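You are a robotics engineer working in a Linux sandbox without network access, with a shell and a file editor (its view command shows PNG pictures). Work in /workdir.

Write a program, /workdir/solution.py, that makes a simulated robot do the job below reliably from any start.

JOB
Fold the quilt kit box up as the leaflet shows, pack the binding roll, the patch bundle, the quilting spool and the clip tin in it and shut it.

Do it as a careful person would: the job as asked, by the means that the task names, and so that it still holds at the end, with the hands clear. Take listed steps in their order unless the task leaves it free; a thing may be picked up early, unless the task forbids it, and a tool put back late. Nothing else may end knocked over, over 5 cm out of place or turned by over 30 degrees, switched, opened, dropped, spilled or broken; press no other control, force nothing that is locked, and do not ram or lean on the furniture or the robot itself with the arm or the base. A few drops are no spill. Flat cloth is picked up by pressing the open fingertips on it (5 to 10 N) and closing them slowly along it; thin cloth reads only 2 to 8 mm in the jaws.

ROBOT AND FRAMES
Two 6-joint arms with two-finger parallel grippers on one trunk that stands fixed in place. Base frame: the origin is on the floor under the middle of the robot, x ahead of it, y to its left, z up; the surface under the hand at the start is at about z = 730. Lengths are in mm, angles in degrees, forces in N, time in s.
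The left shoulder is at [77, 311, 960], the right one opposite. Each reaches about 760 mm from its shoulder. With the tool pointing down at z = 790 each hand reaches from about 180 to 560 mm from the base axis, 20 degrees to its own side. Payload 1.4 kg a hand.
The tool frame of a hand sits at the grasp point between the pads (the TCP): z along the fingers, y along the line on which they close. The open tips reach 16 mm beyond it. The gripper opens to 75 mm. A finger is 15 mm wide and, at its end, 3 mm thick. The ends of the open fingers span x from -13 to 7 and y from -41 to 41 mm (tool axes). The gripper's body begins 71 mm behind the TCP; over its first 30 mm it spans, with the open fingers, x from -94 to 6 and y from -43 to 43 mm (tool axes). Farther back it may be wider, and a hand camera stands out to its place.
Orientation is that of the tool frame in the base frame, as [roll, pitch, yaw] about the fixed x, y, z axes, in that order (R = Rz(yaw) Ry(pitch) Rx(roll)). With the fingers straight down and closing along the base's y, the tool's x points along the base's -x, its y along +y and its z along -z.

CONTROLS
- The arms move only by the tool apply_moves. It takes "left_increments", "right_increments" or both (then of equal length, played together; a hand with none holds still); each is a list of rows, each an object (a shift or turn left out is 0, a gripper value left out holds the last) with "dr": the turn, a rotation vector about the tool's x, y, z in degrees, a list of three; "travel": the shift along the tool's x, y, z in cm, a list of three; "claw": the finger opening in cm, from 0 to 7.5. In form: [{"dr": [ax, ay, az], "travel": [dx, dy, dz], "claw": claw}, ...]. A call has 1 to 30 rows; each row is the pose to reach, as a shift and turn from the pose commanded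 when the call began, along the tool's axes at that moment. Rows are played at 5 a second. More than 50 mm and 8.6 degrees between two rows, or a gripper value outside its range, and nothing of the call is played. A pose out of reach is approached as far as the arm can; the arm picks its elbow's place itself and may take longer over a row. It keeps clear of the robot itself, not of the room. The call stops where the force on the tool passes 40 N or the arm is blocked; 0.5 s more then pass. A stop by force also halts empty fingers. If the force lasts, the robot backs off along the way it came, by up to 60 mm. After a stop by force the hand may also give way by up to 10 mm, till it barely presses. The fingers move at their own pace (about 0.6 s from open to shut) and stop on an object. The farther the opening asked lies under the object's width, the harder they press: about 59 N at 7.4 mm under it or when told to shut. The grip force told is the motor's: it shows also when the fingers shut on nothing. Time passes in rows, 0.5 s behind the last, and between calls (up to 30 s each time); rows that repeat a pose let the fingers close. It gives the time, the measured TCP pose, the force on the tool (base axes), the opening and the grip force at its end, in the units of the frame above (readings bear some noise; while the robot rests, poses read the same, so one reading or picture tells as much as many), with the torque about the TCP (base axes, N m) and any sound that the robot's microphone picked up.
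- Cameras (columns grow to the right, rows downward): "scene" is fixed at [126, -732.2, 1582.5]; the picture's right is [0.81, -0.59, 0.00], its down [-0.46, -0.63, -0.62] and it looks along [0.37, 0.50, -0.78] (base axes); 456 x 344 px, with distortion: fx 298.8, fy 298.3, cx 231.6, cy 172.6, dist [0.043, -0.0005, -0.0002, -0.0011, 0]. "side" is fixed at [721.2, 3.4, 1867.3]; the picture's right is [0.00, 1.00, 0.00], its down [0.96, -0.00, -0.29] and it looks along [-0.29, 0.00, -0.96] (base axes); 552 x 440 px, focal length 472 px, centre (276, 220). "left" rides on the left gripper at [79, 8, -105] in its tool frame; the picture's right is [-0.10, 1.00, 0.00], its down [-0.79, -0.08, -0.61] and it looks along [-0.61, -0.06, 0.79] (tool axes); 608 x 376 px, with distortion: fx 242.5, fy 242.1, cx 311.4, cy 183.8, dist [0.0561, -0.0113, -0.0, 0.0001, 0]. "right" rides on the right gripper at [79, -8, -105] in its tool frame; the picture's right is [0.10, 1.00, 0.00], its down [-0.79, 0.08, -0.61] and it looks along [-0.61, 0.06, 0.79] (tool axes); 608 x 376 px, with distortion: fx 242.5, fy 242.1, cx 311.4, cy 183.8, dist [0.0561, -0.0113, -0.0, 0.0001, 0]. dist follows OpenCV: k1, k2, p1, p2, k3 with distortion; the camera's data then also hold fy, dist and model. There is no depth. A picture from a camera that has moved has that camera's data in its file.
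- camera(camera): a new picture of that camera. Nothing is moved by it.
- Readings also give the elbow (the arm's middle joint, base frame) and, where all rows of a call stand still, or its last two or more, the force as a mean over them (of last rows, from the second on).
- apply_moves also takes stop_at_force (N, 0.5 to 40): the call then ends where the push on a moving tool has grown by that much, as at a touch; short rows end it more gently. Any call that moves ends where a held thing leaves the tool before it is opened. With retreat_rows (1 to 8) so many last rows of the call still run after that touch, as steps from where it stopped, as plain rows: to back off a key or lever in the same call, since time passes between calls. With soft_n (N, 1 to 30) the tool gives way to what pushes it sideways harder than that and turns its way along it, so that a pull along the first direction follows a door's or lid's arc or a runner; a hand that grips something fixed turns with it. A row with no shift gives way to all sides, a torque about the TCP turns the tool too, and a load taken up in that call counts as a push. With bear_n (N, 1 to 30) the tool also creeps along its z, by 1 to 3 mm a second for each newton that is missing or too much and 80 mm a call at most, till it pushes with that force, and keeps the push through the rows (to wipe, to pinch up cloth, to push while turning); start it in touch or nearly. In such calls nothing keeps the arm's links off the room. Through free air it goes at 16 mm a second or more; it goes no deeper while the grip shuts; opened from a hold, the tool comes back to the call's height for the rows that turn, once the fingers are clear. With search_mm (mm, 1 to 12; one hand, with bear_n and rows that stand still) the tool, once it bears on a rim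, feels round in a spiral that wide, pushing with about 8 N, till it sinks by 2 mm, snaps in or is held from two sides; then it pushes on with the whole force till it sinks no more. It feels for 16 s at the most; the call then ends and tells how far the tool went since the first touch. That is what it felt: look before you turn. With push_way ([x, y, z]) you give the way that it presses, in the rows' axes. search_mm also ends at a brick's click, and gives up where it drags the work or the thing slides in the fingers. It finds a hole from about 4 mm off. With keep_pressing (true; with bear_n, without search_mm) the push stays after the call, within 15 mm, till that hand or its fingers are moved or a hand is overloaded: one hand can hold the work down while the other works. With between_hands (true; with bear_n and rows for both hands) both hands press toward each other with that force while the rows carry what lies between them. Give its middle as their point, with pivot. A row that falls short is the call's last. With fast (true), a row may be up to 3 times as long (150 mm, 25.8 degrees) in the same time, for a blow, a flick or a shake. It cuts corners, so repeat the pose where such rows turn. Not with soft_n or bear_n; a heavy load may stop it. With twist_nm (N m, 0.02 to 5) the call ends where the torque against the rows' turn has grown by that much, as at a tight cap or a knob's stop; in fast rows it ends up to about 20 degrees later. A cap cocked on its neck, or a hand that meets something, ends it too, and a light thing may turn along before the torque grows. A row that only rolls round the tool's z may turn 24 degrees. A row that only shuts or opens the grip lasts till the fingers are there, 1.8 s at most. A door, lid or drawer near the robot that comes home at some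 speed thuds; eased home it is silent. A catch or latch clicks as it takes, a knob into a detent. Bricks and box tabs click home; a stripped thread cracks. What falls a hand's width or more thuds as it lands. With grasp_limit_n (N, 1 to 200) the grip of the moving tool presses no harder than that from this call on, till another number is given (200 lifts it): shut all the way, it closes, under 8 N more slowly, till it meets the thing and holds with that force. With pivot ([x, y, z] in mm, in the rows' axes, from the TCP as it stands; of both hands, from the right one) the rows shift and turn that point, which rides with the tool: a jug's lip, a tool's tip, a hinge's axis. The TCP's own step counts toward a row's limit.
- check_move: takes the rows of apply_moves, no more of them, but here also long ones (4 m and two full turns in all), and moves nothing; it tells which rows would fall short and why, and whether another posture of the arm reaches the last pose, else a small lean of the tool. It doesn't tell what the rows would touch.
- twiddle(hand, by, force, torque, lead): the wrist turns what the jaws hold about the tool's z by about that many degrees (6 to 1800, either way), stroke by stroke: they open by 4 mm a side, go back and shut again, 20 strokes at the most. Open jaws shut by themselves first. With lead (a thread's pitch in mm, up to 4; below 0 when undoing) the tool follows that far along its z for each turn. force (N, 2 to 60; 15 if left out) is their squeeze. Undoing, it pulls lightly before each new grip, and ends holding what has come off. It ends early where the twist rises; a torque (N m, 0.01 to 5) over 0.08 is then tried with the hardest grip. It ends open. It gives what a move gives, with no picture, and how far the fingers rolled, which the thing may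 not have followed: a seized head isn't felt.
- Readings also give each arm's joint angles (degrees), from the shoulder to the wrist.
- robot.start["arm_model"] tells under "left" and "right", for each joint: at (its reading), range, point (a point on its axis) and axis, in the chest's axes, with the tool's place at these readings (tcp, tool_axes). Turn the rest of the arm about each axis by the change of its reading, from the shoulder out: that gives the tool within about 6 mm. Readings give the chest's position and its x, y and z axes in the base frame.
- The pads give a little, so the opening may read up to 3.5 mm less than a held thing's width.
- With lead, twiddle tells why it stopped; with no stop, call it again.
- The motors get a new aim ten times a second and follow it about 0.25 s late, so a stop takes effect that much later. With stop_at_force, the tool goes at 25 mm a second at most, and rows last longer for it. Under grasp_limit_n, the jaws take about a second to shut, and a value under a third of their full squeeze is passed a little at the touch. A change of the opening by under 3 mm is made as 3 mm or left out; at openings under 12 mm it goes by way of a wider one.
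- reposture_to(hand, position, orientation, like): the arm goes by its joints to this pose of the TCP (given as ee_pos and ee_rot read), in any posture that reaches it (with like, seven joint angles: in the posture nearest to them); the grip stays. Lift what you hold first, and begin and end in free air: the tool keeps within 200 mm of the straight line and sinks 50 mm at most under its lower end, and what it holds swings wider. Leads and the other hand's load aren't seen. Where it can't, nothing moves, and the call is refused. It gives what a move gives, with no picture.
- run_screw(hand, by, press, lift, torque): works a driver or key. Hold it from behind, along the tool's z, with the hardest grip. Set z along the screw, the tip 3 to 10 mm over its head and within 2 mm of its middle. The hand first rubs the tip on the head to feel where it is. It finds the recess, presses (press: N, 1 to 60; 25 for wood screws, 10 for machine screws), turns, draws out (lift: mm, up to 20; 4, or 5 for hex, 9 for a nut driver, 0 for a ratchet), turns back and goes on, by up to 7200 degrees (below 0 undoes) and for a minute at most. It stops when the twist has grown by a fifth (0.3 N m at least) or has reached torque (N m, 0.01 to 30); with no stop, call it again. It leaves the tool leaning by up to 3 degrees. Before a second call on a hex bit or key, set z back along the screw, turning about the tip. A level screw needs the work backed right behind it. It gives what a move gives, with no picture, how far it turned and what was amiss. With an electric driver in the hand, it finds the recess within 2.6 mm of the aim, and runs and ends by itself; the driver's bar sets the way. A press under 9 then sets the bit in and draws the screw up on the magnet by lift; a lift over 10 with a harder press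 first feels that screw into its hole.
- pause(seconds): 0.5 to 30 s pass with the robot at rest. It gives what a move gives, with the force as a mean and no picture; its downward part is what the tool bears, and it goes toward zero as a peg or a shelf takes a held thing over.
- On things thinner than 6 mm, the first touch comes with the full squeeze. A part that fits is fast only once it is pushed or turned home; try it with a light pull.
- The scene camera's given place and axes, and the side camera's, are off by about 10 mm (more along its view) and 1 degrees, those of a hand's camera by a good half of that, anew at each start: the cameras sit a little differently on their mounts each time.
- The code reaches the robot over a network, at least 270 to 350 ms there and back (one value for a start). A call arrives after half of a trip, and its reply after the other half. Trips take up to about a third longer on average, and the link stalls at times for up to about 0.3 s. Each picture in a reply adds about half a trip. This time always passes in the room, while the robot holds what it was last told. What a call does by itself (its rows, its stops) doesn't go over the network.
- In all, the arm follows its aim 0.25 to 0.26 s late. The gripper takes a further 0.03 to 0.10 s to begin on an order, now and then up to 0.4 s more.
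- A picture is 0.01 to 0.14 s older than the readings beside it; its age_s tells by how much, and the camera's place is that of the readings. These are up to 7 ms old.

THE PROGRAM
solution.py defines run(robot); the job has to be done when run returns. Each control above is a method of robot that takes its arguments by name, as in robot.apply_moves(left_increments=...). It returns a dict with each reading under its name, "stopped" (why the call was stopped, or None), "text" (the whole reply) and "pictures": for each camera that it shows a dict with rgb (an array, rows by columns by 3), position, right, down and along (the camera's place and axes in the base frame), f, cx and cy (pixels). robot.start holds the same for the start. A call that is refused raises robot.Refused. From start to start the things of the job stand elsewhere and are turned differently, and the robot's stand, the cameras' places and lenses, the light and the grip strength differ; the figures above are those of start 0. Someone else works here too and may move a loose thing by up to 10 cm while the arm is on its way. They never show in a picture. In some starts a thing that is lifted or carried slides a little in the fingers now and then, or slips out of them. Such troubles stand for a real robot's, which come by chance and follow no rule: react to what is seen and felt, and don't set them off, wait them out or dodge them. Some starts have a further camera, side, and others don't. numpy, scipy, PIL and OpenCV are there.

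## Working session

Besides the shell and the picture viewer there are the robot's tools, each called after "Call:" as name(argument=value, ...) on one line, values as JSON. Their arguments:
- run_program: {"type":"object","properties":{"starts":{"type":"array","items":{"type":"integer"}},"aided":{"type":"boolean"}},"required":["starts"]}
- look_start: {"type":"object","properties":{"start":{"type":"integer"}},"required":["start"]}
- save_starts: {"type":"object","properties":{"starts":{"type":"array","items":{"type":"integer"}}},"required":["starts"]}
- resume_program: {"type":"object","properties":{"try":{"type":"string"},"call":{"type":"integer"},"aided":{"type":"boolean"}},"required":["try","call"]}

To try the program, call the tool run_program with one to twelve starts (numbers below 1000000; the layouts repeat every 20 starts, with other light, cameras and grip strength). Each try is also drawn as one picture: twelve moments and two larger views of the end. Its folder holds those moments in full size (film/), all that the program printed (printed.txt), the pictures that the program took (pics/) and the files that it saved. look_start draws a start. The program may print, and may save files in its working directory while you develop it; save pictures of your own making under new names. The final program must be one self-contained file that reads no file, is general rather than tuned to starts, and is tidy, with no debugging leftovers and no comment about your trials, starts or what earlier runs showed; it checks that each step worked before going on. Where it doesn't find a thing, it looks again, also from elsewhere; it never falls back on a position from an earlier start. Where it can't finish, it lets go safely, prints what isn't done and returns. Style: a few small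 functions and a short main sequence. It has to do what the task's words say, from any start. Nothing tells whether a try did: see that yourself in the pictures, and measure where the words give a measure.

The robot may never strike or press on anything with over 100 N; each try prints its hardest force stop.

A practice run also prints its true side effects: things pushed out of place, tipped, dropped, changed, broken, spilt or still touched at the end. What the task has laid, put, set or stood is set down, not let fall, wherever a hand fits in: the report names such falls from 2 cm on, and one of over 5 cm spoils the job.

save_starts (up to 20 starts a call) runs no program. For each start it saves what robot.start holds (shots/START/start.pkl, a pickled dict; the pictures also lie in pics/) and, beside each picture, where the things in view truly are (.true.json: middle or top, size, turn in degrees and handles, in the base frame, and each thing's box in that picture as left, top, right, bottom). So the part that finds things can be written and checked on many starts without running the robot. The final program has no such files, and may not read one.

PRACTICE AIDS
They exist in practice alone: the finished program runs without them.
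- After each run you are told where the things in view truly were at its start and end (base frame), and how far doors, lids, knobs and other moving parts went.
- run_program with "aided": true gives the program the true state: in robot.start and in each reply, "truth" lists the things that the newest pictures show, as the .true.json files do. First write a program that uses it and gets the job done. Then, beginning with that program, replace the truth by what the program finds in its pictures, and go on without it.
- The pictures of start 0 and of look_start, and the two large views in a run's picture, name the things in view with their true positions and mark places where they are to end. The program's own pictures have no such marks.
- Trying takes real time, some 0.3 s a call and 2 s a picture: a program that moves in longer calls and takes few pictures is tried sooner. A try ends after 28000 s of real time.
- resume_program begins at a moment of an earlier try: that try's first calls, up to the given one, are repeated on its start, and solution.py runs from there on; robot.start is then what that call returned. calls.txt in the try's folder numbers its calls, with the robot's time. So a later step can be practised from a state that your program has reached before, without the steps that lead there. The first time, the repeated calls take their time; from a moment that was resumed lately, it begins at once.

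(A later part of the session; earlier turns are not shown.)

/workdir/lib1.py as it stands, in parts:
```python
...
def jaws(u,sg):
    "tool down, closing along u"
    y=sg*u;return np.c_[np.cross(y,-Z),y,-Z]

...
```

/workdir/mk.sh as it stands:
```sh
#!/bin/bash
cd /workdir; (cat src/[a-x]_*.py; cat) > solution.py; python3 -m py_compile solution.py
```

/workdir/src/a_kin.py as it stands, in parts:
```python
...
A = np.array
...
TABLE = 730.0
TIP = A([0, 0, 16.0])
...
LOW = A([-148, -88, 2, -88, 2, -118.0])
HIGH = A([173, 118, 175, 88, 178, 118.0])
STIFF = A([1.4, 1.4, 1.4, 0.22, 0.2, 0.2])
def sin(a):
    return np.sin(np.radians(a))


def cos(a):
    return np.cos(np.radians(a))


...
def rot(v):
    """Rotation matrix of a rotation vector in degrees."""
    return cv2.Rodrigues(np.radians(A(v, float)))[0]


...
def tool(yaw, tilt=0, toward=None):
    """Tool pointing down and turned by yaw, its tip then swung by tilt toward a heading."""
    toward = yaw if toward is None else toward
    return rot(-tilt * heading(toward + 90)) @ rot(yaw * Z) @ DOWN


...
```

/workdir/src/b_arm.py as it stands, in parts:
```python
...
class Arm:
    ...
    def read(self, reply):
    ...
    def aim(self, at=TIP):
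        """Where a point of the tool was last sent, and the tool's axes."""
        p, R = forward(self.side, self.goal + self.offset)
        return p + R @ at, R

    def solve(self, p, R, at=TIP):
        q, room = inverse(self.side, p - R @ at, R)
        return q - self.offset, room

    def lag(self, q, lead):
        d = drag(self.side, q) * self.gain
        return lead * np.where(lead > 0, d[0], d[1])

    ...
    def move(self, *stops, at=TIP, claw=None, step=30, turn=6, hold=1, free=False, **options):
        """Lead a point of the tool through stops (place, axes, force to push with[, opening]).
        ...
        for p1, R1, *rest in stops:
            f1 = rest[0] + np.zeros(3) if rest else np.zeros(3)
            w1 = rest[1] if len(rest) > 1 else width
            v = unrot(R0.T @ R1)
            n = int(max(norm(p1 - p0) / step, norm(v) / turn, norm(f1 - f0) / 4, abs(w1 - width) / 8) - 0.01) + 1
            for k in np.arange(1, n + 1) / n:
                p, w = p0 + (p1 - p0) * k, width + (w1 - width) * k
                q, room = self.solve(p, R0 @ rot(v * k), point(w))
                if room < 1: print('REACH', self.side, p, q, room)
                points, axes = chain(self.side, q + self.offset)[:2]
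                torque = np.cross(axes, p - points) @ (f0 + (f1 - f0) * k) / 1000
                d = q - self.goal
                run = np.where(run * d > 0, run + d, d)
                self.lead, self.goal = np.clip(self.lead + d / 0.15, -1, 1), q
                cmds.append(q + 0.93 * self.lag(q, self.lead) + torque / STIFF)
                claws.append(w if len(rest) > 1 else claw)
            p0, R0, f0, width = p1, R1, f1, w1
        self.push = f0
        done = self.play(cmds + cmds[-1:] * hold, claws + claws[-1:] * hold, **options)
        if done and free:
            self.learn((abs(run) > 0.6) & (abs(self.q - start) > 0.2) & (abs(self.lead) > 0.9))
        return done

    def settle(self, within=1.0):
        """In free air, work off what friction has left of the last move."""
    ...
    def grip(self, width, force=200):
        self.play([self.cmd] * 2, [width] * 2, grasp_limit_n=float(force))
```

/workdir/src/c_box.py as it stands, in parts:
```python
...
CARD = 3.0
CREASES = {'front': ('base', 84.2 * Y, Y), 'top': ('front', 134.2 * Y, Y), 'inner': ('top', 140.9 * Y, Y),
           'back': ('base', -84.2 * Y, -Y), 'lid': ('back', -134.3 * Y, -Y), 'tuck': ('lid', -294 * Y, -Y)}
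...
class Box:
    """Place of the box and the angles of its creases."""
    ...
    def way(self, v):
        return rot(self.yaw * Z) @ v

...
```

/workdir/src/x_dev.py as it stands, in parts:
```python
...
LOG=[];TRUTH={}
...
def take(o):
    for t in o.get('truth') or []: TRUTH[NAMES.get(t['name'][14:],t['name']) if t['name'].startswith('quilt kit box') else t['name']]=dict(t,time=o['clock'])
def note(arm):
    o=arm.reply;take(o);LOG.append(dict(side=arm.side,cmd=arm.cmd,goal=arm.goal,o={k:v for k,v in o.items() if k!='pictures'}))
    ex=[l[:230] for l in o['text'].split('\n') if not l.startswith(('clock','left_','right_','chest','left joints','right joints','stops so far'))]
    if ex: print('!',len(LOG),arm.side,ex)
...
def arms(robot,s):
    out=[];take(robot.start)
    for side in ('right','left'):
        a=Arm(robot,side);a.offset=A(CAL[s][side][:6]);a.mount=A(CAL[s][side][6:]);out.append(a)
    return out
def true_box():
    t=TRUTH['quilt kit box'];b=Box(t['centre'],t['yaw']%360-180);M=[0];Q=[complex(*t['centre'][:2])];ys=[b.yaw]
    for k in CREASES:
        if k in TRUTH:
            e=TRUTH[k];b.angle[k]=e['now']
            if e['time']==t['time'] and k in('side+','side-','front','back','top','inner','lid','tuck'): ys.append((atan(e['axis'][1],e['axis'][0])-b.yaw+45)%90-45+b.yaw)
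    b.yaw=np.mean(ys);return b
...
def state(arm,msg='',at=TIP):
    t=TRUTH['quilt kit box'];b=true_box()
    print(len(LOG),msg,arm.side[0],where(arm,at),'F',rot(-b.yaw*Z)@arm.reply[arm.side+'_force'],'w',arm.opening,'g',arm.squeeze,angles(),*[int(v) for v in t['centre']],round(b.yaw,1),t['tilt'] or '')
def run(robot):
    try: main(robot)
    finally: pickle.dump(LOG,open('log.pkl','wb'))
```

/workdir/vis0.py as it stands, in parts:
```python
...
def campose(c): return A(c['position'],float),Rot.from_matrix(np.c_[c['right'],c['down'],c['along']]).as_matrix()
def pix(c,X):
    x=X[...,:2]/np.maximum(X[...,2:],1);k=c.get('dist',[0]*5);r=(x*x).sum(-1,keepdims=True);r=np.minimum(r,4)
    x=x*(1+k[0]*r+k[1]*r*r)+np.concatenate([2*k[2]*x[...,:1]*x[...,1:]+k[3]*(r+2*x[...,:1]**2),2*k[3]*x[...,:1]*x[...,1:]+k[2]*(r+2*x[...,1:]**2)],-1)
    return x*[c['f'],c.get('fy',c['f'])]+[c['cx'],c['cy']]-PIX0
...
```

View /workdir/runs/027_start16/film.png

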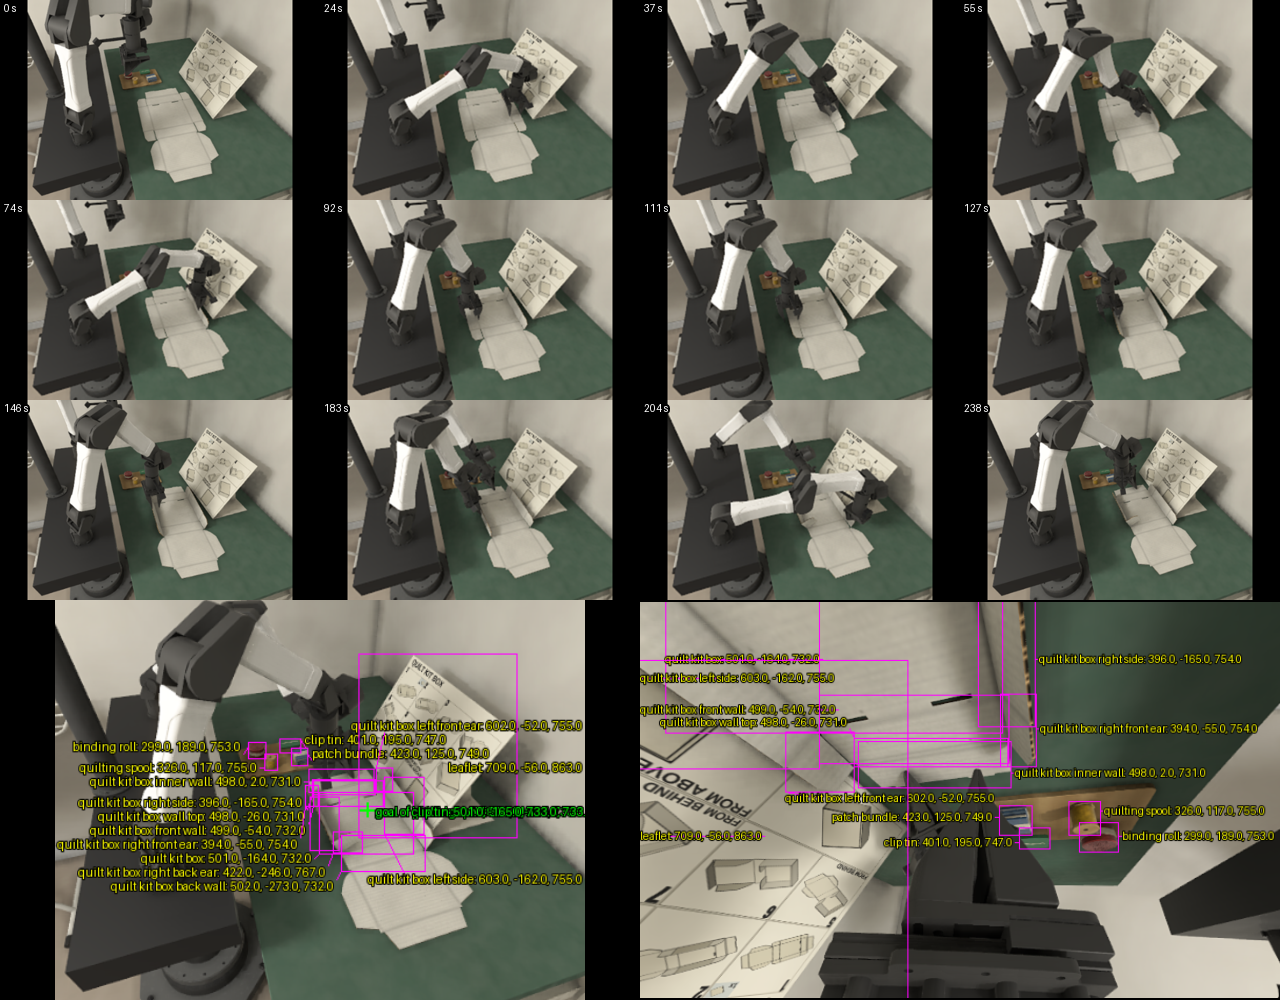

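```bash
cd /workdir && python3 - <<'E'
import pickle,numpy as np
np.set_printoptions(precision=1,suppress=True,linewidth=170)
L=pickle.load(open('runs/026_start16/log.pkl','rb'))
for i in (9,20,28):
    print([l for l in L[i]['o']['text'].split('\n') if not l.startswith(('left_','right_','chest'))])
for i in range(6,22):
    e=L[i];o=e['o'];print(i+1,o['clock'],e['cmd']-e['goal'],np.delete(o['right_joint angles'],2)-e['goal'],o['right_force'],o['right_torque'])
print(L[9]['o'].keys())
E
sed -n 1,14p runs/026_start16/calls.txt | cut -c1-200; grep -c REACH runs/027_start16/printed.txt; grep -n -m3 REACH runs/027_start16/printed.txt
```

```text
['clock: 27.7', "right joints allow a turn about the tool's z of: [190.0, -40.0]", 'stops so far: 1, the hardest at 40 N', 'stopped in row 5 (right hand): the force on the tool passed its limit at 40 N (the readings are from after the stop); the commanded pose is now the measured one']
['clock: 59.1', "right joints allow a turn about the tool's z of: [190.0, -40.0]", 'stops so far: 2, the hardest at 40 N', 'stopped in row 15 (right hand): the force on the tool passed its limit at 40 N (the readings are from after the stop); the commanded pose is now the measured one']
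['clock: 75.9', "right hand out of reach, approached as far as the arm can: row 1 (row 1: the arm can't take that pose from this posture; short by 0.0 mm and 3.0 degrees)", "right joints allow a turn about the tool's z of: [10.0, -40.0]", 'stops so far: 2, the hardest at 40 N']
7 17.9 [ 0.2  7.5  3.3 -5.4 -3.1  0.5] [ 0.2  0.2  0.8 -0.7 -0.1  0.5] [-3.7, -0.6, 20.9] [0.12, -0.39, 0.12]
8 23.9 [ 0.2  7.5  3.3 -5.4 -3.1  0.5] [ 0.2  0.2  0.7 -0.6 -0.   0.6] [-3.2, -0.6, 21.9] [0.06, 0.58, 0.0]
9 25.7 [ 0.4  4.7  4.3  2.5 -4.   2. ] [-0.2  0.1  0.3 -0.7 -1.2  0.1] [6.8, 0.8, 15.7] [0.08, 0.64, 0.04]
10 27.7 [ 0.4  4.8  4.6  7.1 -5.   2.9] [-0.6  0.8 -2.   2.1 -1.6  0.1] [-3.7, -2.1, 1.1] [-0.01, -0.05, -0.05]
11 31.6 [-0.2  7.5  1.8 -3.8 -3.6 -0.9] [ 0.3  0.1  0.7 -1.5  1.1 -0.1] [-7.1, -0.7, 18.7] [-0.05, 0.55, -0.13]
12 33.6 [-0.2  7.5  1.8 -3.8 -3.6 -0.9] [ 0.2  0.9 -0.6  0.9  0.4 -0.4] [-8.5, -0.8, 20.0] [-0.03, 0.42, -0.05]
13 35.5 [ 0.4  4.7  4.3  2.7 -4.1  2. ] [-0.1  0.1  0.3 -0.7 -0.6 -0.6] [6.8, 0.5, 15.5] [0.06, 0.59, 0.16]
14 37.3 [ 0.4  4.8  4.6  7.3 -5.1  2.9] [-0.2  0.2  0.3 -0.2 -1.2 -0.6] [6.1, -0.2, 14.2] [0.03, 0.53, 0.13]
15 39.7 [ 0.4  5.8  3.6  9.9 -3.9  1.8] [ 0.2  0.5  0.4 -0.4 -0.5 -0.4] [1.7, -0.3, 17.4] [0.17, 0.39, 0.01]
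16 42.9 [-0.2  7.5  1.8 -3.8 -3.6 -0.9] [ 0.2  0.4  0.3 -0.9  1.1 -0.5] [-10.2, -0.9, 19.0] [0.03, 0.51, -0.09]
17 48.9 [-0.2  7.5  1.8 -3.8 -3.6 -0.9] [ 0.1  0.8 -1.2  1.5  0.4 -0.4] [1.8, 1.0, 21.6] [0.09, 0.75, -0.13]
18 51.0 [ 0.4  4.7  4.3  3.1 -4.3  2. ] [-0.2 -0.8  0.3 -0.8 -0.5 -0. ] [6.4, 0.8, 17.9] [0.06, 0.56, 0.0]
19 52.8 [ 0.4  4.8  4.6  7.6 -5.3  2.9] [-0.  -1.1  0.5  0.1 -0.7  0.1] [3.6, 1.2, 19.1] [0.11, 0.52, 0.12]
20 55.3 [ 0.4  5.8  3.5 10.1 -4.   1.8] [ 0.9 -0.9  0.6 -0.9  2.5  0.2] [-7.7, -0.2, 24.2] [0.39, 0.45, 0.16]
21 59.1 [-0.2  7.5  1.8 -3.8 -3.6 -0.9] [  2.1 -14.5  28.5 -25.4   5.5   1.3] [7.1, 2.9, 2.2] [0.09, 0.31, 0.02]
22 61.9 [0. 0. 0. 0. 0. 0.] [ 0.1 -1.7 -0.3  2.   0.5  0. ] [-6.4, -1.7, 5.8] [0.21, 0.22, 0.09]
dict_keys(['stopped', 'text', 'clock', 'left_ee_pos', 'left_ee_rot', 'left_force', 'left_torque', 'left_opening', 'left_gripper_force', 'left_joint angles', 'left_elbow', 'right_ee_pos', 'right_ee_rot', 'right_force', 'right_torque', 'right_opening', 'right_gripper_force', 'right_joint angles', 'right_elbow', "right joints allow a turn about the tool's z of", 'chest position', 'chest axes', 'stops so far', 'stopped in row 5 (right hand)', 'truth'])
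1 0.9 s reposture_to
2 1.9 s reposture_to
3 5.0 s apply_moves
4 9.0 s apply_moves
5 11.0 s apply_moves
6 12.4 s apply_moves
7 13.8 s apply_moves
8 15.2 s apply_moves
9 17.9 s apply_moves
10 23.9 s apply_moves
11 25.7 s apply_moves
12 27.7 s apply_moves
13 28.7 s reposture_to
14 31.6 s apply_moves
27
13:REACH right [ 575.  -271.   813.2] [-0.5 77.1 15.  86.4 90.5 67.9] -5.963133600278184
14:REACH right [ 614.5 -279.4  810. ] [-1.3 78.3 15.  85.2 90.5 67.2] -44.24198328765158
15:REACH right [ 582.  -278.2  786.4] [-1.3 80.1 15.  83.4 90.5 67.2] -8.052369802397607
```

```bash
cd /workdir
cat > rect.py <<'E'
import pickle,numpy as np,cv2
from vis0 import *
ims=[]
for s in range(20):
    st=pickle.load(open(f'shots/{s}/start.pkl','rb'));c=st['pictures']['scene'];p,R=campose(c)
    xs=np.arange(850,100,-3.5);ys=np.arange(500,-800,-3.5);G=np.stack(np.broadcast_arrays(xs[:,None],ys[None],730.),-1)
    uv=pix(c,(G-p)@R).astype('f4');im=cv2.remap(c['rgb'][...,::-1].copy(),uv[...,0],uv[...,1],cv2.INTER_LINEAR)
    im=(255*(im/255.)**.7).astype(np.uint8)
    for r in (350,):cv2.circle(im,(int(800/3.5),int(790/3.5)),int(r/3.5),(0,255,255))
    for x in (200,300):cv2.line(im,(0,int((850-x)/3.5)),(30,int((850-x)/3.5)),(0,0,255))
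    cv2.putText(im,str(s)+('s' if 'side' in st['pictures'] else ''),(5,15),0,.5,(0,0,255));ims.append(im)
cv2.imwrite('m.png',np.vstack([np.hstack(ims[i:i+4]) for i in range(0,20,4)]))
E
python3 rect.py
```

```text
(no output)
```

View /workdir/m.png

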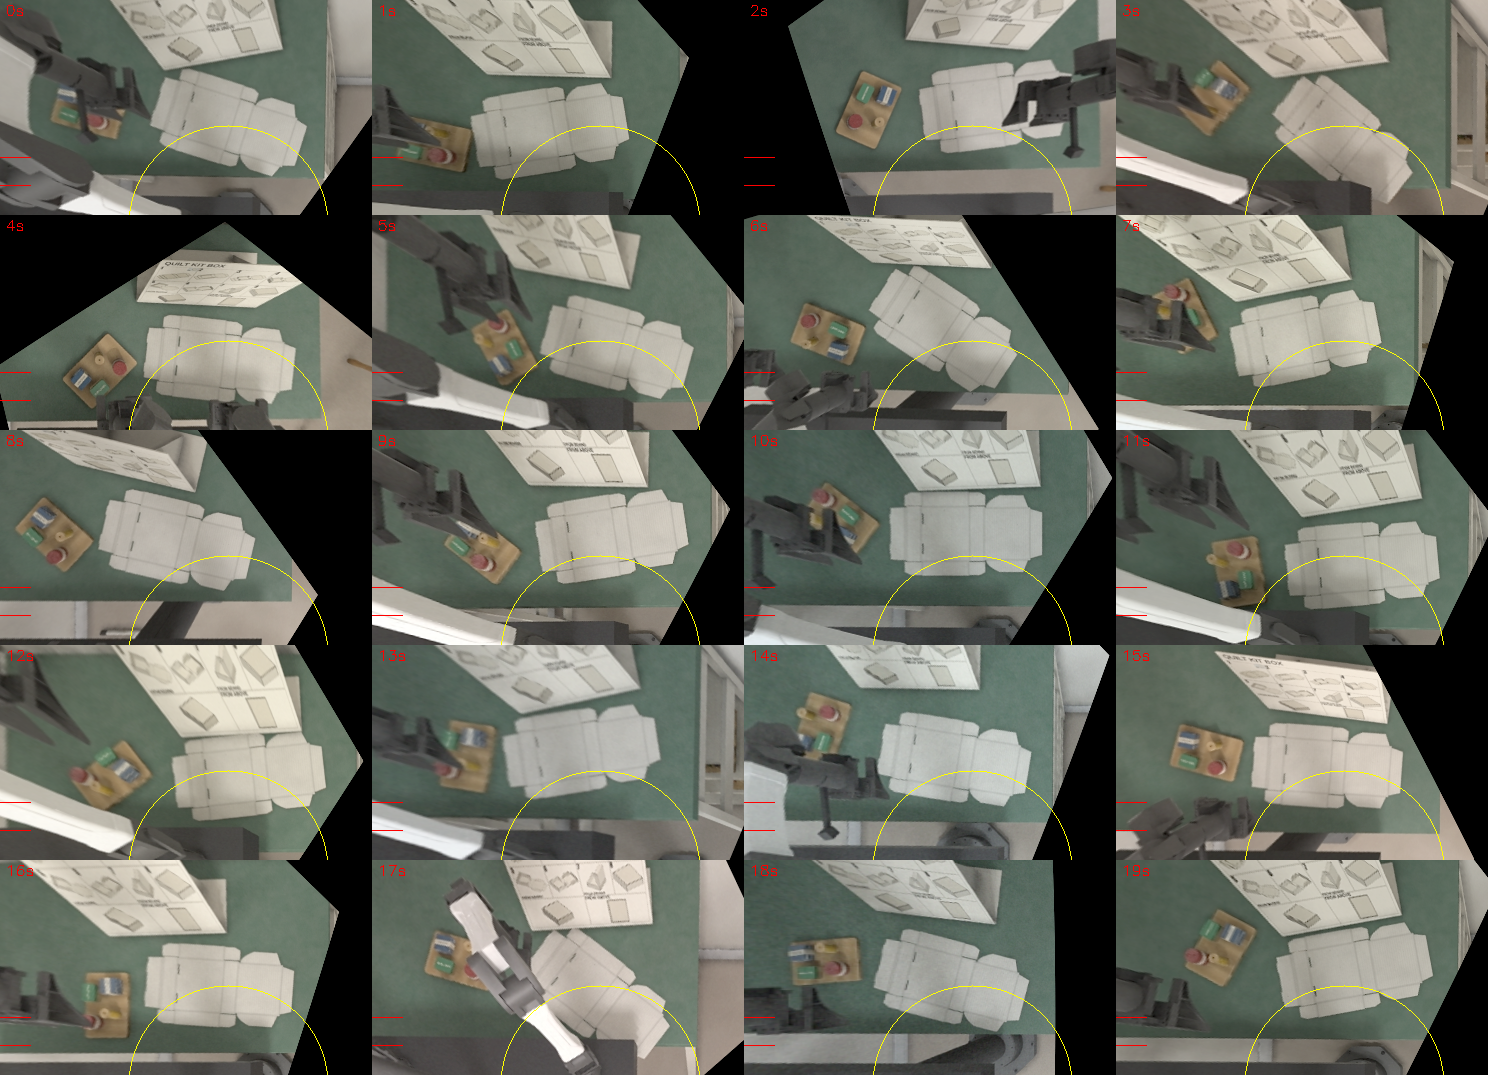

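```bash
cd /workdir
cat > src/d_fold.py <<'E'


WIDTH = {'side': 50.5, 'wing': 42.6, 'tuck': 43.7, 'inner': 46.9}


class Crease:
    """Tool poses about a crease that lies on the table: one finger inside it, the other beyond its flap."""

    def __init__(self, box, flap, along, hand):
        _, point, out = CREASES[flap]
        self.out, self.hand = box.way(out), hand
        self.axis = np.cross(self.out, Z)
        self.point = box(*point) + CARD * Z + along * self.axis
        self.width = WIDTH[flap.strip('+-')]

    def axes(self, roll):
        y = self.hand * self.out
        return rot(self.axis * roll) @ np.c_[np.cross(Z, y), y, -Z]

    def inner_tip(self, opening):
        return TIP - self.hand * opening / 2 * Y

    def most_roll(self, arm, p, at, most):
        return next((roll for roll in range(most, 10, -2) if arm.solve(p, self.axes(roll), at)[1] > 3), 10)


def travel(arm, p, R, over=90, at=TIP, **options):
    """Go up, across and to the place above a point."""
    p0, R0 = arm.aim(at)
    up = max(TABLE + over - p0[2], 0) * Z
    arm.move((p0 + up, R0), (A([p[0], p[1], max(TABLE + over, p[2])]), R), at=at, step=45, turn=7.5, hold=0,
             free=True, **options)


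def stroke(arm, c, first, most=48):
    """Pinch a flap between its root and its edge and tip it up. Gives the angle tipped, 90 if it stands in the jaws."""
    inset = 4 if first else 67 - c.width
    wide, root, push = c.width + inset + 8, c.point - inset * c.out, -18 * Z - 2 * c.out
    travel(arm, root, c.axes(-3), 60, c.inner_tip(wide), claw=wide, grasp_limit_n=200)
    arm.move((root + 8 * Z, c.axes(-3)), at=c.inner_tip(wide), step=20, free=True)
    arm.settle()
    arm.move((root, c.axes(-3)), (root, c.axes(-3), -18 * Z), at=c.inner_tip(wide), step=3)
    while True:
        before = arm.opening
        arm.move((root, c.axes(-3), push), at=c.inner_tip(before - 7), claw=before - 14, hold=5, grasp_limit_n=10 if first else 14)
        state(arm, 'pinch', c.inner_tip(arm.opening))
        if arm.opening < inset + 12:
            return 90
        if arm.opening > before - 11 or first:
            break
    tipped, top = 0, c.most_roll(arm, root, c.inner_tip(arm.opening), 30 if first else most)
    for roll in np.linspace(0, top, 4)[1:]:
        done = arm.move((root, c.axes(roll), push), at=c.inner_tip(arm.opening - 1), claw=before - 14 - roll / 5 * (not first), turn=3, hold=0)
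        state(arm, f'roll {roll:.0f}', c.inner_tip(arm.opening))
        if arm.squeeze < 2 or not done:
            break
        tipped = roll
    arm.move((root, c.axes(roll), push / 2, wide), (root, c.axes(0), push / 4, wide), (root + 10 * Z, c.axes(0), 0, wide),
             at=c.inner_tip, hold=0, grasp_limit_n=200)
    return tipped


def clamp(arm, c):
    """Take a flap that stands in the jaws by its faces."""
    arm.move((c.point + 2 * Z, c.axes(0), 0, 9), (c.point + 18 * Z, c.axes(0), 0, 9), grasp_limit_n=200, step=8)
    arm.grip(0, 50)
    state(arm, 'clamp')
    return 1 < arm.opening < 6


def overbend(arm, c):
    """Bend a flap held by its faces so far that it springs back to about upright."""
    at, hinge = TIP + 19.5 * Z, c.point - CARD / 2 * Z
    arm.move((hinge + Z, c.axes(0)), at=at, step=15, turn=3)
    state(arm, 'dragged', at)
    top = c.most_roll(arm, hinge, at, 58)
    arm.move((hinge, c.axes(15), -4 * Z), (hinge, c.axes(top), -6 * Z), at=at, turn=4)
    state(arm, f'bend {top}', at)
    arm.move((hinge, c.axes(0), -2 * Z), (hinge, c.axes(-10)), at=at, hold=0)
    arm.grip(30)
    arm.move((hinge + 60 * Z, c.axes(-10)), at=at)
    state(arm, 'done')


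def raise_flap(arm, box, flap, along, hand, goal=None):
    for k in range(7):
        c = Crease(true_box(), flap, along, hand)
        if stroke(arm, c, k == 0) == 90 and clamp(arm, c):
            overbend(arm, Crease(goal or true_box(), flap, along, hand))
            return True
    return False
E
cat > src/e_walls.py <<'E'


def leaning(arm, box, p, sideways, outward=0):
    """Tool axes square to the box, the tip swung along its y and as little along its x as reach allows."""
    for out in range(outward, 45, 3):
        R = rot(box.way(-out * Y)) @ rot(box.way(sideways * X)) @ tool(box.yaw)
        if arm.solve(p, R)[1] > 12:
            break
    return R


def hold(arm, p, R, force=16):
    """Press on the card with the shut fingers."""
    travel(arm, p, R, claw=0, grasp_limit_n=30)
    arm.move((p + 7 * Z, R), step=25, free=True)
    arm.settle(2)
    arm.move((p, R), (p, R, -force * Z), step=4)


def let_go(arm, up=90):
    p, R = arm.aim()
    arm.move((p, R), (p + up * Z, R), hold=0)


def fold_ear(arm, box, ear):
    """Sweep an ear round with the shut fingers."""
    _, point, out = CREASES[ear]
    end, hand = out[1], np.sign(point[0])
    start = box(hand * 146, end * 116, 24)
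    R = leaning(arm, box, start, 25 if end > 0 else 0, 18)
    stops = [(box(hand * (100 - 42 * sin(a)), end * (83 + 42 * cos(a)), 24), R,
              box.way([-hand * cos(a), -end * sin(a), 0]) * min(a / 60 + 0.3, 1.5)) for a in range(0, 141, 20)]
    travel(arm, start, R, claw=0, grasp_limit_n=30)
    arm.move((start, R), step=20, free=True)
    arm.move(*stops, hold=2)
    state(arm, ear)
    arm.move(stops[-3][:2], (stops[-3][0] + 60 * Z, R), hold=0)
    state(arm, 'done')
E
python3 - <<'E'
s=open('/workdir/src/b_arm.py').read()
s=s.replace("cmds.append(q + 0.93 * self.lag(q, self.lead) + torque / STIFF)","cmds.append(np.clip(q + 0.93 * self.lag(q, self.lead) + torque / STIFF, LOW + 0.5, HIGH - 0.5))")
s=s.replace("if room < 1: print('REACH', self.side, p, q, room)","if room < 1 and k == 1: print('REACH', self.side, p, q, room)")
open('/workdir/src/b_arm.py','w').write(s)
s=open('/workdir/src/x_dev.py').read()
s=s.replace("time=o['clock']","time=o.get('clock',0)").replace("'left joints','right joints',","'left joints','right joints',")
open('/workdir/src/x_dev.py','w').write(s)
E
./mk.sh <<'E'
def main(robot):
    R,L=arms(robot,16)
    L.move((A([250,400,950.]),tool(0)))
    b=true_box()
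    if not raise_flap(R,b,'side-',-20,1,Box([370,b.centre[1]],0)): return
    if not raise_flap(R,b,'side+',20,-1): return
    for k in range(2): stroke(R,Crease(true_box(),'inner',-25,1),k==0,40)
    travel(R,true_box()(0,-60,0),tool(0));state(R,'pre')
    b=true_box();p=b(0,168,3)
    hold(L,p,leaning(L,b,p,-40));state(L,'hold')
    for ear in ('back ear-','back ear+','front ear+','front ear-'):
        fold_ear(R,true_box(),ear)
    let_go(L);state(L,'end')
E
```

```text
(no output)
```

Call:
run_program(starts=[16], aided=true)

```text
start 16: the program ran to its end; ended at 138 s after 69 calls; force stops 0; side effects: none; picture: runs/028_start16/film.png
truly, at the start (base frame, mm): quilt kit box middle [431.0, -170.0, 731.0], turned 176.0 degrees; binding roll middle [299.0, 189.0, 753.0], turned -90.0 degrees; quilt kit box inside top [431.0, -172.0, 733.0], turned 176.0 degrees; patch bundle middle [423.0, 125.0, 749.0], turned -86.0 degrees; quilting spool middle [326.0, 117.0, 755.0], turned -90.0 degrees; clip tin middle [401.0, 195.0, 747.0], turned -93.0 degrees; quilt kit box right front ear middle [321.0, -52.0, 731.0], turned to -0.0 degrees (shut 90.0, open 0.0); quilt kit box right side middle [313.0, -161.0, 731.0], turned to 0.0 degrees (shut 90.0, open 0.0); parts board middle [361.0, 157.0, 734.0], turned -90.0 degrees; quilt kit box front wall middle [439.0, -61.0, 731.0], turned to -0.0 degrees (shut 90.0, open 0.0); quilt kit box right back ear middle [305.0, -270.0, 731.0], turned to 0.0 degrees (shut 90.0, open 0.0); quilt kit box wall top middle [441.0, -33.0, 731.0], turned to -0.0 degrees (shut 90.0, open 0.0); quilt kit box inner wall middle [444.0, -5.0, 731.0], turned to -0.0 degrees (shut 90.0, open 0.0); quilt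 kit box back wall middle [423.0, -279.0, 731.0], turned to -0.0 degrees (shut 90.0, open 0.0); quilt kit box right lid wing middle [307.0, -378.0, 731.0], turned to 0.0 degrees (shut 90.0, open 0.0); quilt kit box left front ear middle [558.0, -69.0, 731.0], turned to -0.0 degrees (shut 90.0, open 0.0)
truly, at the end (base frame, mm): quilt kit box middle [448.0, -169.0, 732.0], turned 175.0 degrees; binding roll middle [299.0, 189.0, 753.0], turned -90.0 degrees; quilt kit box inside top [448.0, -170.0, 733.0], turned 175.0 degrees; patch bundle middle [423.0, 125.0, 749.0], turned -86.0 degrees; quilting spool middle [326.0, 117.0, 755.0], turned -90.0 degrees; clip tin middle [401.0, 195.0, 747.0], turned -93.0 degrees; quilt kit box right side middle [334.0, -159.0, 745.0], turned to 32.3 degrees (shut 90.0, open 0.0); quilt kit box right back ear middle [324.0, -267.0, 745.0], turned to 0.0 degrees (shut 90.0, open 0.0); quilt kit box right front ear middle [343.0, -49.0, 745.0], turned to -0.0 degrees (shut 90.0, open 0.0); quilt kit box back wall middle [438.0, -278.0, 732.0], turned to 0.0 degrees (shut 90.0, open 0.0); quilt kit box front wall middle [457.0, -60.0, 732.0], turned to 0.0 degrees (shut 90.0, open 0.0); quilt kit box wall top middle [460.0, -32.0, 732.0], turned to -0.0 degrees (shut 90.0, open 0.0); quilt kit box right lid wing middle [321.0, -375.0, 732.0], turned to 0.0 degrees (shut 90.0, open 0.0); quilt kit box inner wall middle [462.0, -4.0, 732.0], turned to -0.0 degrees (shut 90.0, open 0.0); quilt kit box lid middle [429.0, -381.0, 732.0], turned to -0.0 degrees (shut 90.0, open 0.0); quilt kit box left side middle [566.0, -179.0, 732.0], turned to 0.0 degrees (shut 90.0, open 0.0)
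truly, parts that move: quilt kit box right front ear turns from 90 (shut) to 0 (open) degrees: -0 at the start, -0 to -0 on the way, -0 at the end; quilt kit box right side turns from 90 (shut) to 0 (open) degrees: 0 at the start, 0 to 65.5 on the way, 32.3 at the end; quilt kit box front wall turns from 90 (shut) to 0 (open) degrees: -0 at the start, -0 to 0.1 on the way, 0 at the end; quilt kit box right back ear turns from 90 (shut) to 0 (open) degrees: 0 at the start, 0 to 0 on the way, 0 at the end; quilt kit box wall top turns from 90 (shut) to 0 (open) degrees: -0 at the start, -0 to -0 on the way, -0 at the end; quilt kit box inner wall turns from 90 (shut) to 0 (open) degrees: -0 at the start, -0 to -0 on the way, -0 at the end; quilt kit box back wall turns from 90 (shut) to 0 (open) degrees: -0 at the start, -0 to -0 on the way, 0 at the end; quilt kit box right lid wing turns from 90 (shut) to 0 (open) degrees: 0 at the start, 0 to 0 on the way, 0 at the end
2] F [-4.8  0.5 19.5] w 48.8 g 14.3  430 -170 731 -4.0 
9 roll 10 r [-95.5 -18.8   1.4] F [-7.7 -0.6 16.8] w 48.4 g 11.5 side-=14 431 -170 731 -4.0 
10 roll 20 r [-95.  -19.3   1.5] F [-6.9 -0.2 17.5] w 48.0 g 9.1 side-=24 431 -170 731 -4.0 
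11 roll 30 r [-95.4 -19.9   1.2] F [-7.5 -0.1 17. ] w 47.2 g 6.1 side-=34 431 -170 731 -4.0 
18 pinch r [-82.6 -20.5   1.1] F [-5.3 -0.4 19.4] w 61.6 g 0.0 side-=11 430 -169 731 -4.0 
19 pinch r [-82.5 -21.    0.9] F [-8.6  1.4 20.7] w 60.5 g 11.3  430 -169 731 -4.0 
20 roll 14 r [-87.5 -21.2   1.4] F [-5.9  0.6 20.1] w 54.2 g 2.8 side-=31 432 -169 731 -4.0 
21 roll 28 r [-94.6 -20.8   1.3] F [-9.1 -0.3 16.7] w 46.4 g 10.8 side-=41 435 -170 731 -4.0 
22 roll 42 r [-94.8 -22.2   1.2] F [-9.9 -2.9 16.4] w 45.6 g 8.8 side-=56 435 -170 731 -4.0 
27 pinch r [-84.8 -20.2   0.8] F [-5.   0.4 18.8] w 62.0 g 0.1 side-=24 436 -170 731 -4.0 
28 pinch r [-84.8 -21.5   0.8] F [-7.5  0.9 20. ] w 54.6 g 10.8  435 -169 731 -4.0 
29 roll 13 r [-91.5 -22.3   1.2] F [-7.4 -0.3 17.2] w 46.0 g 3.9 side-=43 438 -169 731 -4.5 
30 roll 27 r [-94.4 -22.3   1.3] F [-7.3 -1.8 17.3] w 42.9 g 0.2 side-=56 440 -170 731 -4.6 
36 pinch r [-83.4 -22.    0.8] F [-5.7 -1.  18.7] w 62.0 g 0.1 side-=26 439 -169 731 -4.5 
37 pinch r [-83.6 -22.2   0.7] F [-7.8  0.3 19.2] w 55.4 g 10.1  439 -169 731 -4.5 
38 roll 13 r [-89.5 -22.8   1.1] F [-7.1 -0.9 17.3] w 46.8 g 3.1 side-=46 441 -169 731 -4.6 
39 roll 27 r [-92.2 -23.2   1.3] F [-8.6 -0.8 17.5] w 43.7 g 0.0 side-=60 443 -169 731 -4.6 
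44 pinch r [-83.2 -20.5   0.8] F [-6.1 -0.4 19.2] w 61.2 g 0.1 side-=28 442 -169 731 -4.6 
45 pinch r [-83.6 -21.    0.9] F [-7.2  0.2 20.4] w 54.2 g 10.1  442 -169 731 -4.6 
46 roll 13 r [-89.4 -21.1   1.2] F [-7.  -0.7 17.6] w 45.2 g 3.6 side-=48 444 -169 731 -4.6 
47 roll 27 r [-93.2 -21.7   1. ] F [-7.8 -1.1 17.1] w 42.1 g 0.1 side-=62 447 -169 731 -4.6 
55 pinch r [-83.7 -21.1   0.6] F [-5.3 -2.2 19.5] w 62.0 g 0.2 side-=30 446 -169 731 -4.6 
56 pinch r [-84.1 -20.9   0.8] F [-4.   1.1 19.3] w 52.3 g 9.9  445 -169 731 -4.6 
57 roll 13 r [-87.3 -22.1   1.1] F [-6.2 -0.7 17.6] w 45.6 g 2.1 side-=52 446 -169 731 -4.6 
58 roll 27 r [-90.3 -23.6   1. ] F [-7.7 -0.4 18. ] w 42.1 g 0.0 side-=66 448 -169 731 -5.1 
64 pinch r [-82.5 -21.    0.5] F [-4.   0.6 20.1] w 61.6 g 0.0 side-=32 447 -169 731 -5.1 
65 pinch r [-84.2 -22.1   0.5] F [-6.7 -1.4 19.8] w 51.5 g 8.8  447 -168 731 -5.1 
66 roll 13 r [-86.1 -21.8   0.9] F [-7.6 -1.4 18. ] w 45.2 g 1.4 side-=54 447 -169 731 -5.1
```

```bash
cd /workdir && cut -c1-170 runs/028*/printed.txt | head -34
```

```text
8 pinch r [-95.4 -17.9   1.2] F [-4.8  0.5 19.5] w 48.8 g 14.3  430 -170 731 -4.0 
9 roll 10 r [-95.5 -18.8   1.4] F [-7.7 -0.6 16.8] w 48.4 g 11.5 side-=14 431 -170 731 -4.0 
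10 roll 20 r [-95.  -19.3   1.5] F [-6.9 -0.2 17.5] w 48.0 g 9.1 side-=24 431 -170 731 -4.0 
11 roll 30 r [-95.4 -19.9   1.2] F [-7.5 -0.1 17. ] w 47.2 g 6.1 side-=34 431 -170 731 -4.0 
18 pinch r [-82.6 -20.5   1.1] F [-5.3 -0.4 19.4] w 61.6 g 0.0 side-=11 430 -169 731 -4.0 
19 pinch r [-82.5 -21.    0.9] F [-8.6  1.4 20.7] w 60.5 g 11.3  430 -169 731 -4.0 
20 roll 14 r [-87.5 -21.2   1.4] F [-5.9  0.6 20.1] w 54.2 g 2.8 side-=31 432 -169 731 -4.0 
21 roll 28 r [-94.6 -20.8   1.3] F [-9.1 -0.3 16.7] w 46.4 g 10.8 side-=41 435 -170 731 -4.0 
22 roll 42 r [-94.8 -22.2   1.2] F [-9.9 -2.9 16.4] w 45.6 g 8.8 side-=56 435 -170 731 -4.0 
27 pinch r [-84.8 -20.2   0.8] F [-5.   0.4 18.8] w 62.0 g 0.1 side-=24 436 -170 731 -4.0 
28 pinch r [-84.8 -21.5   0.8] F [-7.5  0.9 20. ] w 54.6 g 10.8  435 -169 731 -4.0 
29 roll 13 r [-91.5 -22.3   1.2] F [-7.4 -0.3 17.2] w 46.0 g 3.9 side-=43 438 -169 731 -4.5 
30 roll 27 r [-94.4 -22.3   1.3] F [-7.3 -1.8 17.3] w 42.9 g 0.2 side-=56 440 -170 731 -4.6 
36 pinch r [-83.4 -22.    0.8] F [-5.7 -1.  18.7] w 62.0 g 0.1 side-=26 439 -169 731 -4.5 
37 pinch r [-83.6 -22.2   0.7] F [-7.8  0.3 19.2] w 55.4 g 10.1  439 -169 731 -4.5 
38 roll 13 r [-89.5 -22.8   1.1] F [-7.1 -0.9 17.3] w 46.8 g 3.1 side-=46 441 -169 731 -4.6 
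39 roll 27 r [-92.2 -23.2   1.3] F [-8.6 -0.8 17.5] w 43.7 g 0.0 side-=60 443 -169 731 -4.6 
44 pinch r [-83.2 -20.5   0.8] F [-6.1 -0.4 19.2] w 61.2 g 0.1 side-=28 442 -169 731 -4.6 
45 pinch r [-83.6 -21.    0.9] F [-7.2  0.2 20.4] w 54.2 g 10.1  442 -169 731 -4.6 
46 roll 13 r [-89.4 -21.1   1.2] F [-7.  -0.7 17.6] w 45.2 g 3.6 side-=48 444 -169 731 -4.6 
47 roll 27 r [-93.2 -21.7   1. ] F [-7.8 -1.1 17.1] w 42.1 g 0.1 side-=62 447 -169 731 -4.6 
55 pinch r [-83.7 -21.1   0.6] F [-5.3 -2.2 19.5] w 62.0 g 0.2 side-=30 446 -169 731 -4.6 
56 pinch r [-84.1 -20.9   0.8] F [-4.   1.1 19.3] w 52.3 g 9.9  445 -169 731 -4.6 
57 roll 13 r [-87.3 -22.1   1.1] F [-6.2 -0.7 17.6] w 45.6 g 2.1 side-=52 446 -169 731 -4.6 
58 roll 27 r [-90.3 -23.6   1. ] F [-7.7 -0.4 18. ] w 42.1 g 0.0 side-=66 448 -169 731 -5.1 
64 pinch r [-82.5 -21.    0.5] F [-4.   0.6 20.1] w 61.6 g 0.0 side-=32 447 -169 731 -5.1 
65 pinch r [-84.2 -22.1   0.5] F [-6.7 -1.4 19.8] w 51.5 g 8.8  447 -168 731 -5.1 
66 roll 13 r [-86.1 -21.8   0.9] F [-7.6 -1.4 18. ] w 45.2 g 1.4 side-=54 447 -169 731 -5.1 
```

```bash
cd /workdir
python3 - <<'E'
s=open('src/d_fold.py').read()
a=s.index('def stroke');b=s.index('def clamp')
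s=s[:a]+'''def stroke(arm, c, force, most):
    """Pinch a flap between its root and its edge and tip it up. True if it ends flat between the jaws."""
    wide, root, push = c.width + 11, c.point - 4 * c.out, -18 * Z - 2 * c.out
    travel(arm, root, c.axes(-3), 55, c.inner_tip(wide), claw=wide, grasp_limit_n=200)
    arm.move((root + 8 * Z, c.axes(-3)), at=c.inner_tip(wide), step=20, free=True)
    arm.settle()
    arm.move((root, c.axes(-3)), (root, c.axes(-3), -18 * Z), at=c.inner_tip(wide), step=3)
    arm.move((root, c.axes(-3), push), at=c.inner_tip(c.width), claw=c.width - 18, hold=6, grasp_limit_n=min(force, 14))
    state(arm, 'pinch', c.inner_tip(arm.opening))
    if force > 14:
        arm.move((root, c.axes(-3), push), at=c.inner_tip(arm.opening - 12), claw=0, hold=6, grasp_limit_n=force)
        state(arm, 'hard', c.inner_tip(arm.opening))
    for roll in np.linspace(0, c.most_roll(arm, root, c.inner_tip(arm.opening), most), 4)[1:]:
        if arm.opening < 8 or arm.squeeze < 2:
            break
        done = arm.move((root, c.axes(roll), push), at=c.inner_tip(arm.opening), turn=3, hold=0)
        state(arm, f'roll {roll:.0f}', c.inner_tip(arm.opening))
        if not done:
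            break
    if arm.opening < 8:
        return True
    arm.move((root, arm.aim()[1], push / 3, wide), (root + 10 * Z, c.axes(0), 0, wide), at=c.inner_tip, hold=0, grasp_limit_n=200)
    return False


'''+s[b:]
s=s.replace("if stroke(arm, c, k == 0) == 90 and clamp(arm, c):","if stroke(arm, c, (10, 14, 14, 40)[min(k, 3)], 48 if k else 30) and clamp(arm, c):")
s=s.replace("arm.move((c.point + 2 * Z, c.axes(0), 0, 9), (c.point + 18 * Z, c.axes(0), 0, 9), grasp_limit_n=200, step=8)","arm.move((c.point + 2 * Z, c.axes(0)), (c.point + 18 * Z, c.axes(0)), claw=9, grasp_limit_n=200, step=8)")
open('src/d_fold.py','w').write(s)
E
./mk.sh <<'E'
def main(robot):
    R,L=arms(robot,16)
    L.move((A([250,400,950.]),tool(0)))
    b=true_box()
    if not raise_flap(R,b,'side-',-20,1,Box([370,b.centre[1]],0)): return
    if not raise_flap(R,b,'side+',20,-1): return
    for k in range(2): stroke(R,Crease(true_box(),'inner',-25,1),(10,14)[k],(30,45)[k])
    travel(R,true_box()(0,-60,0),tool(0));state(R,'pre')
    b=true_box();p=b(0,168,3)
    hold(L,p,leaning(L,b,p,-40));state(L,'hold')
    for ear in ('back ear-','back ear+','front ear+','front ear-'):
        fold_ear(R,true_box(),ear)
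    let_go(L);state(L,'end')
E
cat > p.sh <<'E'
#!/bin/bash
# print latest run's output compactly
d=$(ls -d /workdir/runs/* | tail -${3:-1} | head -1); echo $d; sed -e 's/  */ /g; s/\[ /[/g' $d/printed.txt | cut -c1-${2:-150} | sed -n "${1:-1,200}p"
E
chmod +x p.sh
python3 - <<'E'
s=open('/workdir/src/x_dev.py').read()
s=s.replace("def run(robot):\n    try: main(robot)","def run(robot):\n    import sys\n    out=sys.stdout;sys.stdout=open('out.txt','w')\n    try: main(robot)")
s=s.replace("finally: pickle.dump(LOG,open('log.pkl','wb'))","finally: pickle.dump(LOG,open('log.pkl','wb'));sys.stdout.close();sys.stdout=out")
open('/workdir/src/x_dev.py','w').write(s)
E
sed -i 's/printed.txt/out.txt/' p.sh
cat > main.txt <<'E'
def main(robot):
    R,L=arms(robot,16)
    L.move((A([250,400,950.]),tool(0)))
    b=true_box()
    if not raise_flap(R,b,'side-',-20,1,Box([370,b.centre[1]],0)): return
    if not raise_flap(R,b,'side+',20,-1): return
    for k in range(2): stroke(R,Crease(true_box(),'inner',-25,1),(10,14)[k],(30,45)[k])
    travel(R,true_box()(0,-60,0),tool(0));state(R,'pre')
    b=true_box();p=b(0,168,3)
    hold(L,p,leaning(L,b,p,-40));state(L,'hold')
    for ear in ('back ear-','back ear+','front ear+','front ear-'):
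        fold_ear(R,true_box(),ear)
    let_go(L);state(L,'end')
E
./mk.sh < main.txt
```

```text
(no output)
```

Call:
run_program(starts=[16], aided=true)

```text
start 16: the program ran to its end; ended at 277 s after 141 calls; force stops 1, the hardest at 45 N; side effects: none; picture: runs/029_start16/film.png
truly, at the start (base frame, mm): quilt kit box middle [431.0, -170.0, 731.0], turned 176.0 degrees; binding roll middle [299.0, 189.0, 753.0], turned -90.0 degrees; quilt kit box inside top [431.0, -172.0, 733.0], turned 176.0 degrees; patch bundle middle [423.0, 125.0, 749.0], turned -86.0 degrees; quilting spool middle [326.0, 117.0, 755.0], turned -90.0 degrees; clip tin middle [401.0, 195.0, 747.0], turned -93.0 degrees; quilt kit box right front ear middle [321.0, -52.0, 731.0], turned to -0.0 degrees (shut 90.0, open 0.0); quilt kit box right side middle [313.0, -161.0, 731.0], turned to 0.0 degrees (shut 90.0, open 0.0); parts board middle [361.0, 157.0, 734.0], turned -90.0 degrees; quilt kit box front wall middle [439.0, -61.0, 731.0], turned to -0.0 degrees (shut 90.0, open 0.0); quilt kit box right back ear middle [305.0, -270.0, 731.0], turned to 0.0 degrees (shut 90.0, open 0.0); quilt kit box wall top middle [441.0, -33.0, 731.0], turned to -0.0 degrees (shut 90.0, open 0.0); quilt kit box inner wall middle [444.0, -5.0, 731.0], turned to -0.0 degrees (shut 90.0, open 0.0); quilt kit box back wall middle [423.0, -279.0, 731.0], turned to -0.0 degrees (shut 90.0, open 0.0); quilt kit box right lid wing middle [307.0, -378.0, 731.0], turned to 0.0 degrees (shut 90.0, open 0.0); quilt kit box left front ear middle [558.0, -69.0, 731.0], turned to -0.0 degrees (shut 90.0, open 0.0)
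truly, at the end (base frame, mm): quilt kit box middle [372.0, -174.0, 732.0], turned 178.0 degrees; binding roll middle [299.0, 189.0, 753.0], turned -90.0 degrees; quilt kit box inside top [372.0, -176.0, 733.0], turned 178.0 degrees; patch bundle middle [423.0, 125.0, 749.0], turned -86.0 degrees; quilting spool middle [326.0, 117.0, 755.0], turned -90.0 degrees; clip tin middle [401.0, 195.0, 747.0], turned -93.0 degrees; quilt kit box right front ear middle [271.0, -60.0, 754.0], turned to -0.1 degrees (shut 90.0, open 0.0); quilt kit box inner wall middle [379.0, -9.0, 736.0], turned to 12.8 degrees (shut 90.0, open 0.0); quilt kit box wall top middle [378.0, -36.0, 732.0], turned to -1.3 degrees (shut 90.0, open 0.0); quilt kit box right side middle [266.0, -170.0, 754.0], turned to 59.8 degrees (shut 90.0, open 0.0); quilt kit box front wall middle [377.0, -65.0, 732.0], turned to -0.6 degrees (shut 90.0, open 0.0); quilt kit box left front ear middle [453.0, -90.0, 766.0], turned to 77.3 degrees (shut 90.0, open 0.0); parts board middle [361.0, 157.0, 734.0], turned -90.0 degrees; quilt kit box right back ear middle [261.0, -278.0, 753.0], turned to -0.2 degrees (shut 90.0, open 0.0); quilt kit box left side middle [476.0, -178.0, 755.0], turned to 66.4 degrees (shut 90.0, open 0.0); quilt kit box back wall middle [367.0, -283.0, 731.0], turned to 0.2 degrees (shut 90.0, open 0.0)
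truly, parts that move: quilt kit box right front ear turns from 90 (shut) to 0 (open) degrees: -0 at the start, -0.2 to -0 on the way, -0.1 at the end; quilt kit box right side turns from 90 (shut) to 0 (open) degrees: 0 at the start, 0 to 112.4 on the way, 59.8 at the end; quilt kit box front wall turns from 90 (shut) to 0 (open) degrees: -0 at the start, -2.6 to 1.4 on the way, -0.6 at the end; quilt kit box right back ear turns from 90 (shut) to 0 (open) degrees: 0 at the start, -0.2 to 0 on the way, -0.2 at the end; quilt kit box wall top turns from 90 (shut) to 0 (open) degrees: -0 at the start, -5 to 8.7 on the way, -1.3 at the end; quilt kit box inner wall turns from 90 (shut) to 0 (open) degrees: -0 at the start, -0 to 47.4 on the way, 12.8 at the end; quilt kit box back wall turns from 90 (shut) to 0 (open) degrees: -0 at the start, -0.2 to 1.5 on the way, 0.2 at the end; quilt kit box right lid wing turns from 90 (shut) to 0 (open) degrees: 0 at the start, 0 to 1.1 on the way, 1.1 at the end
```

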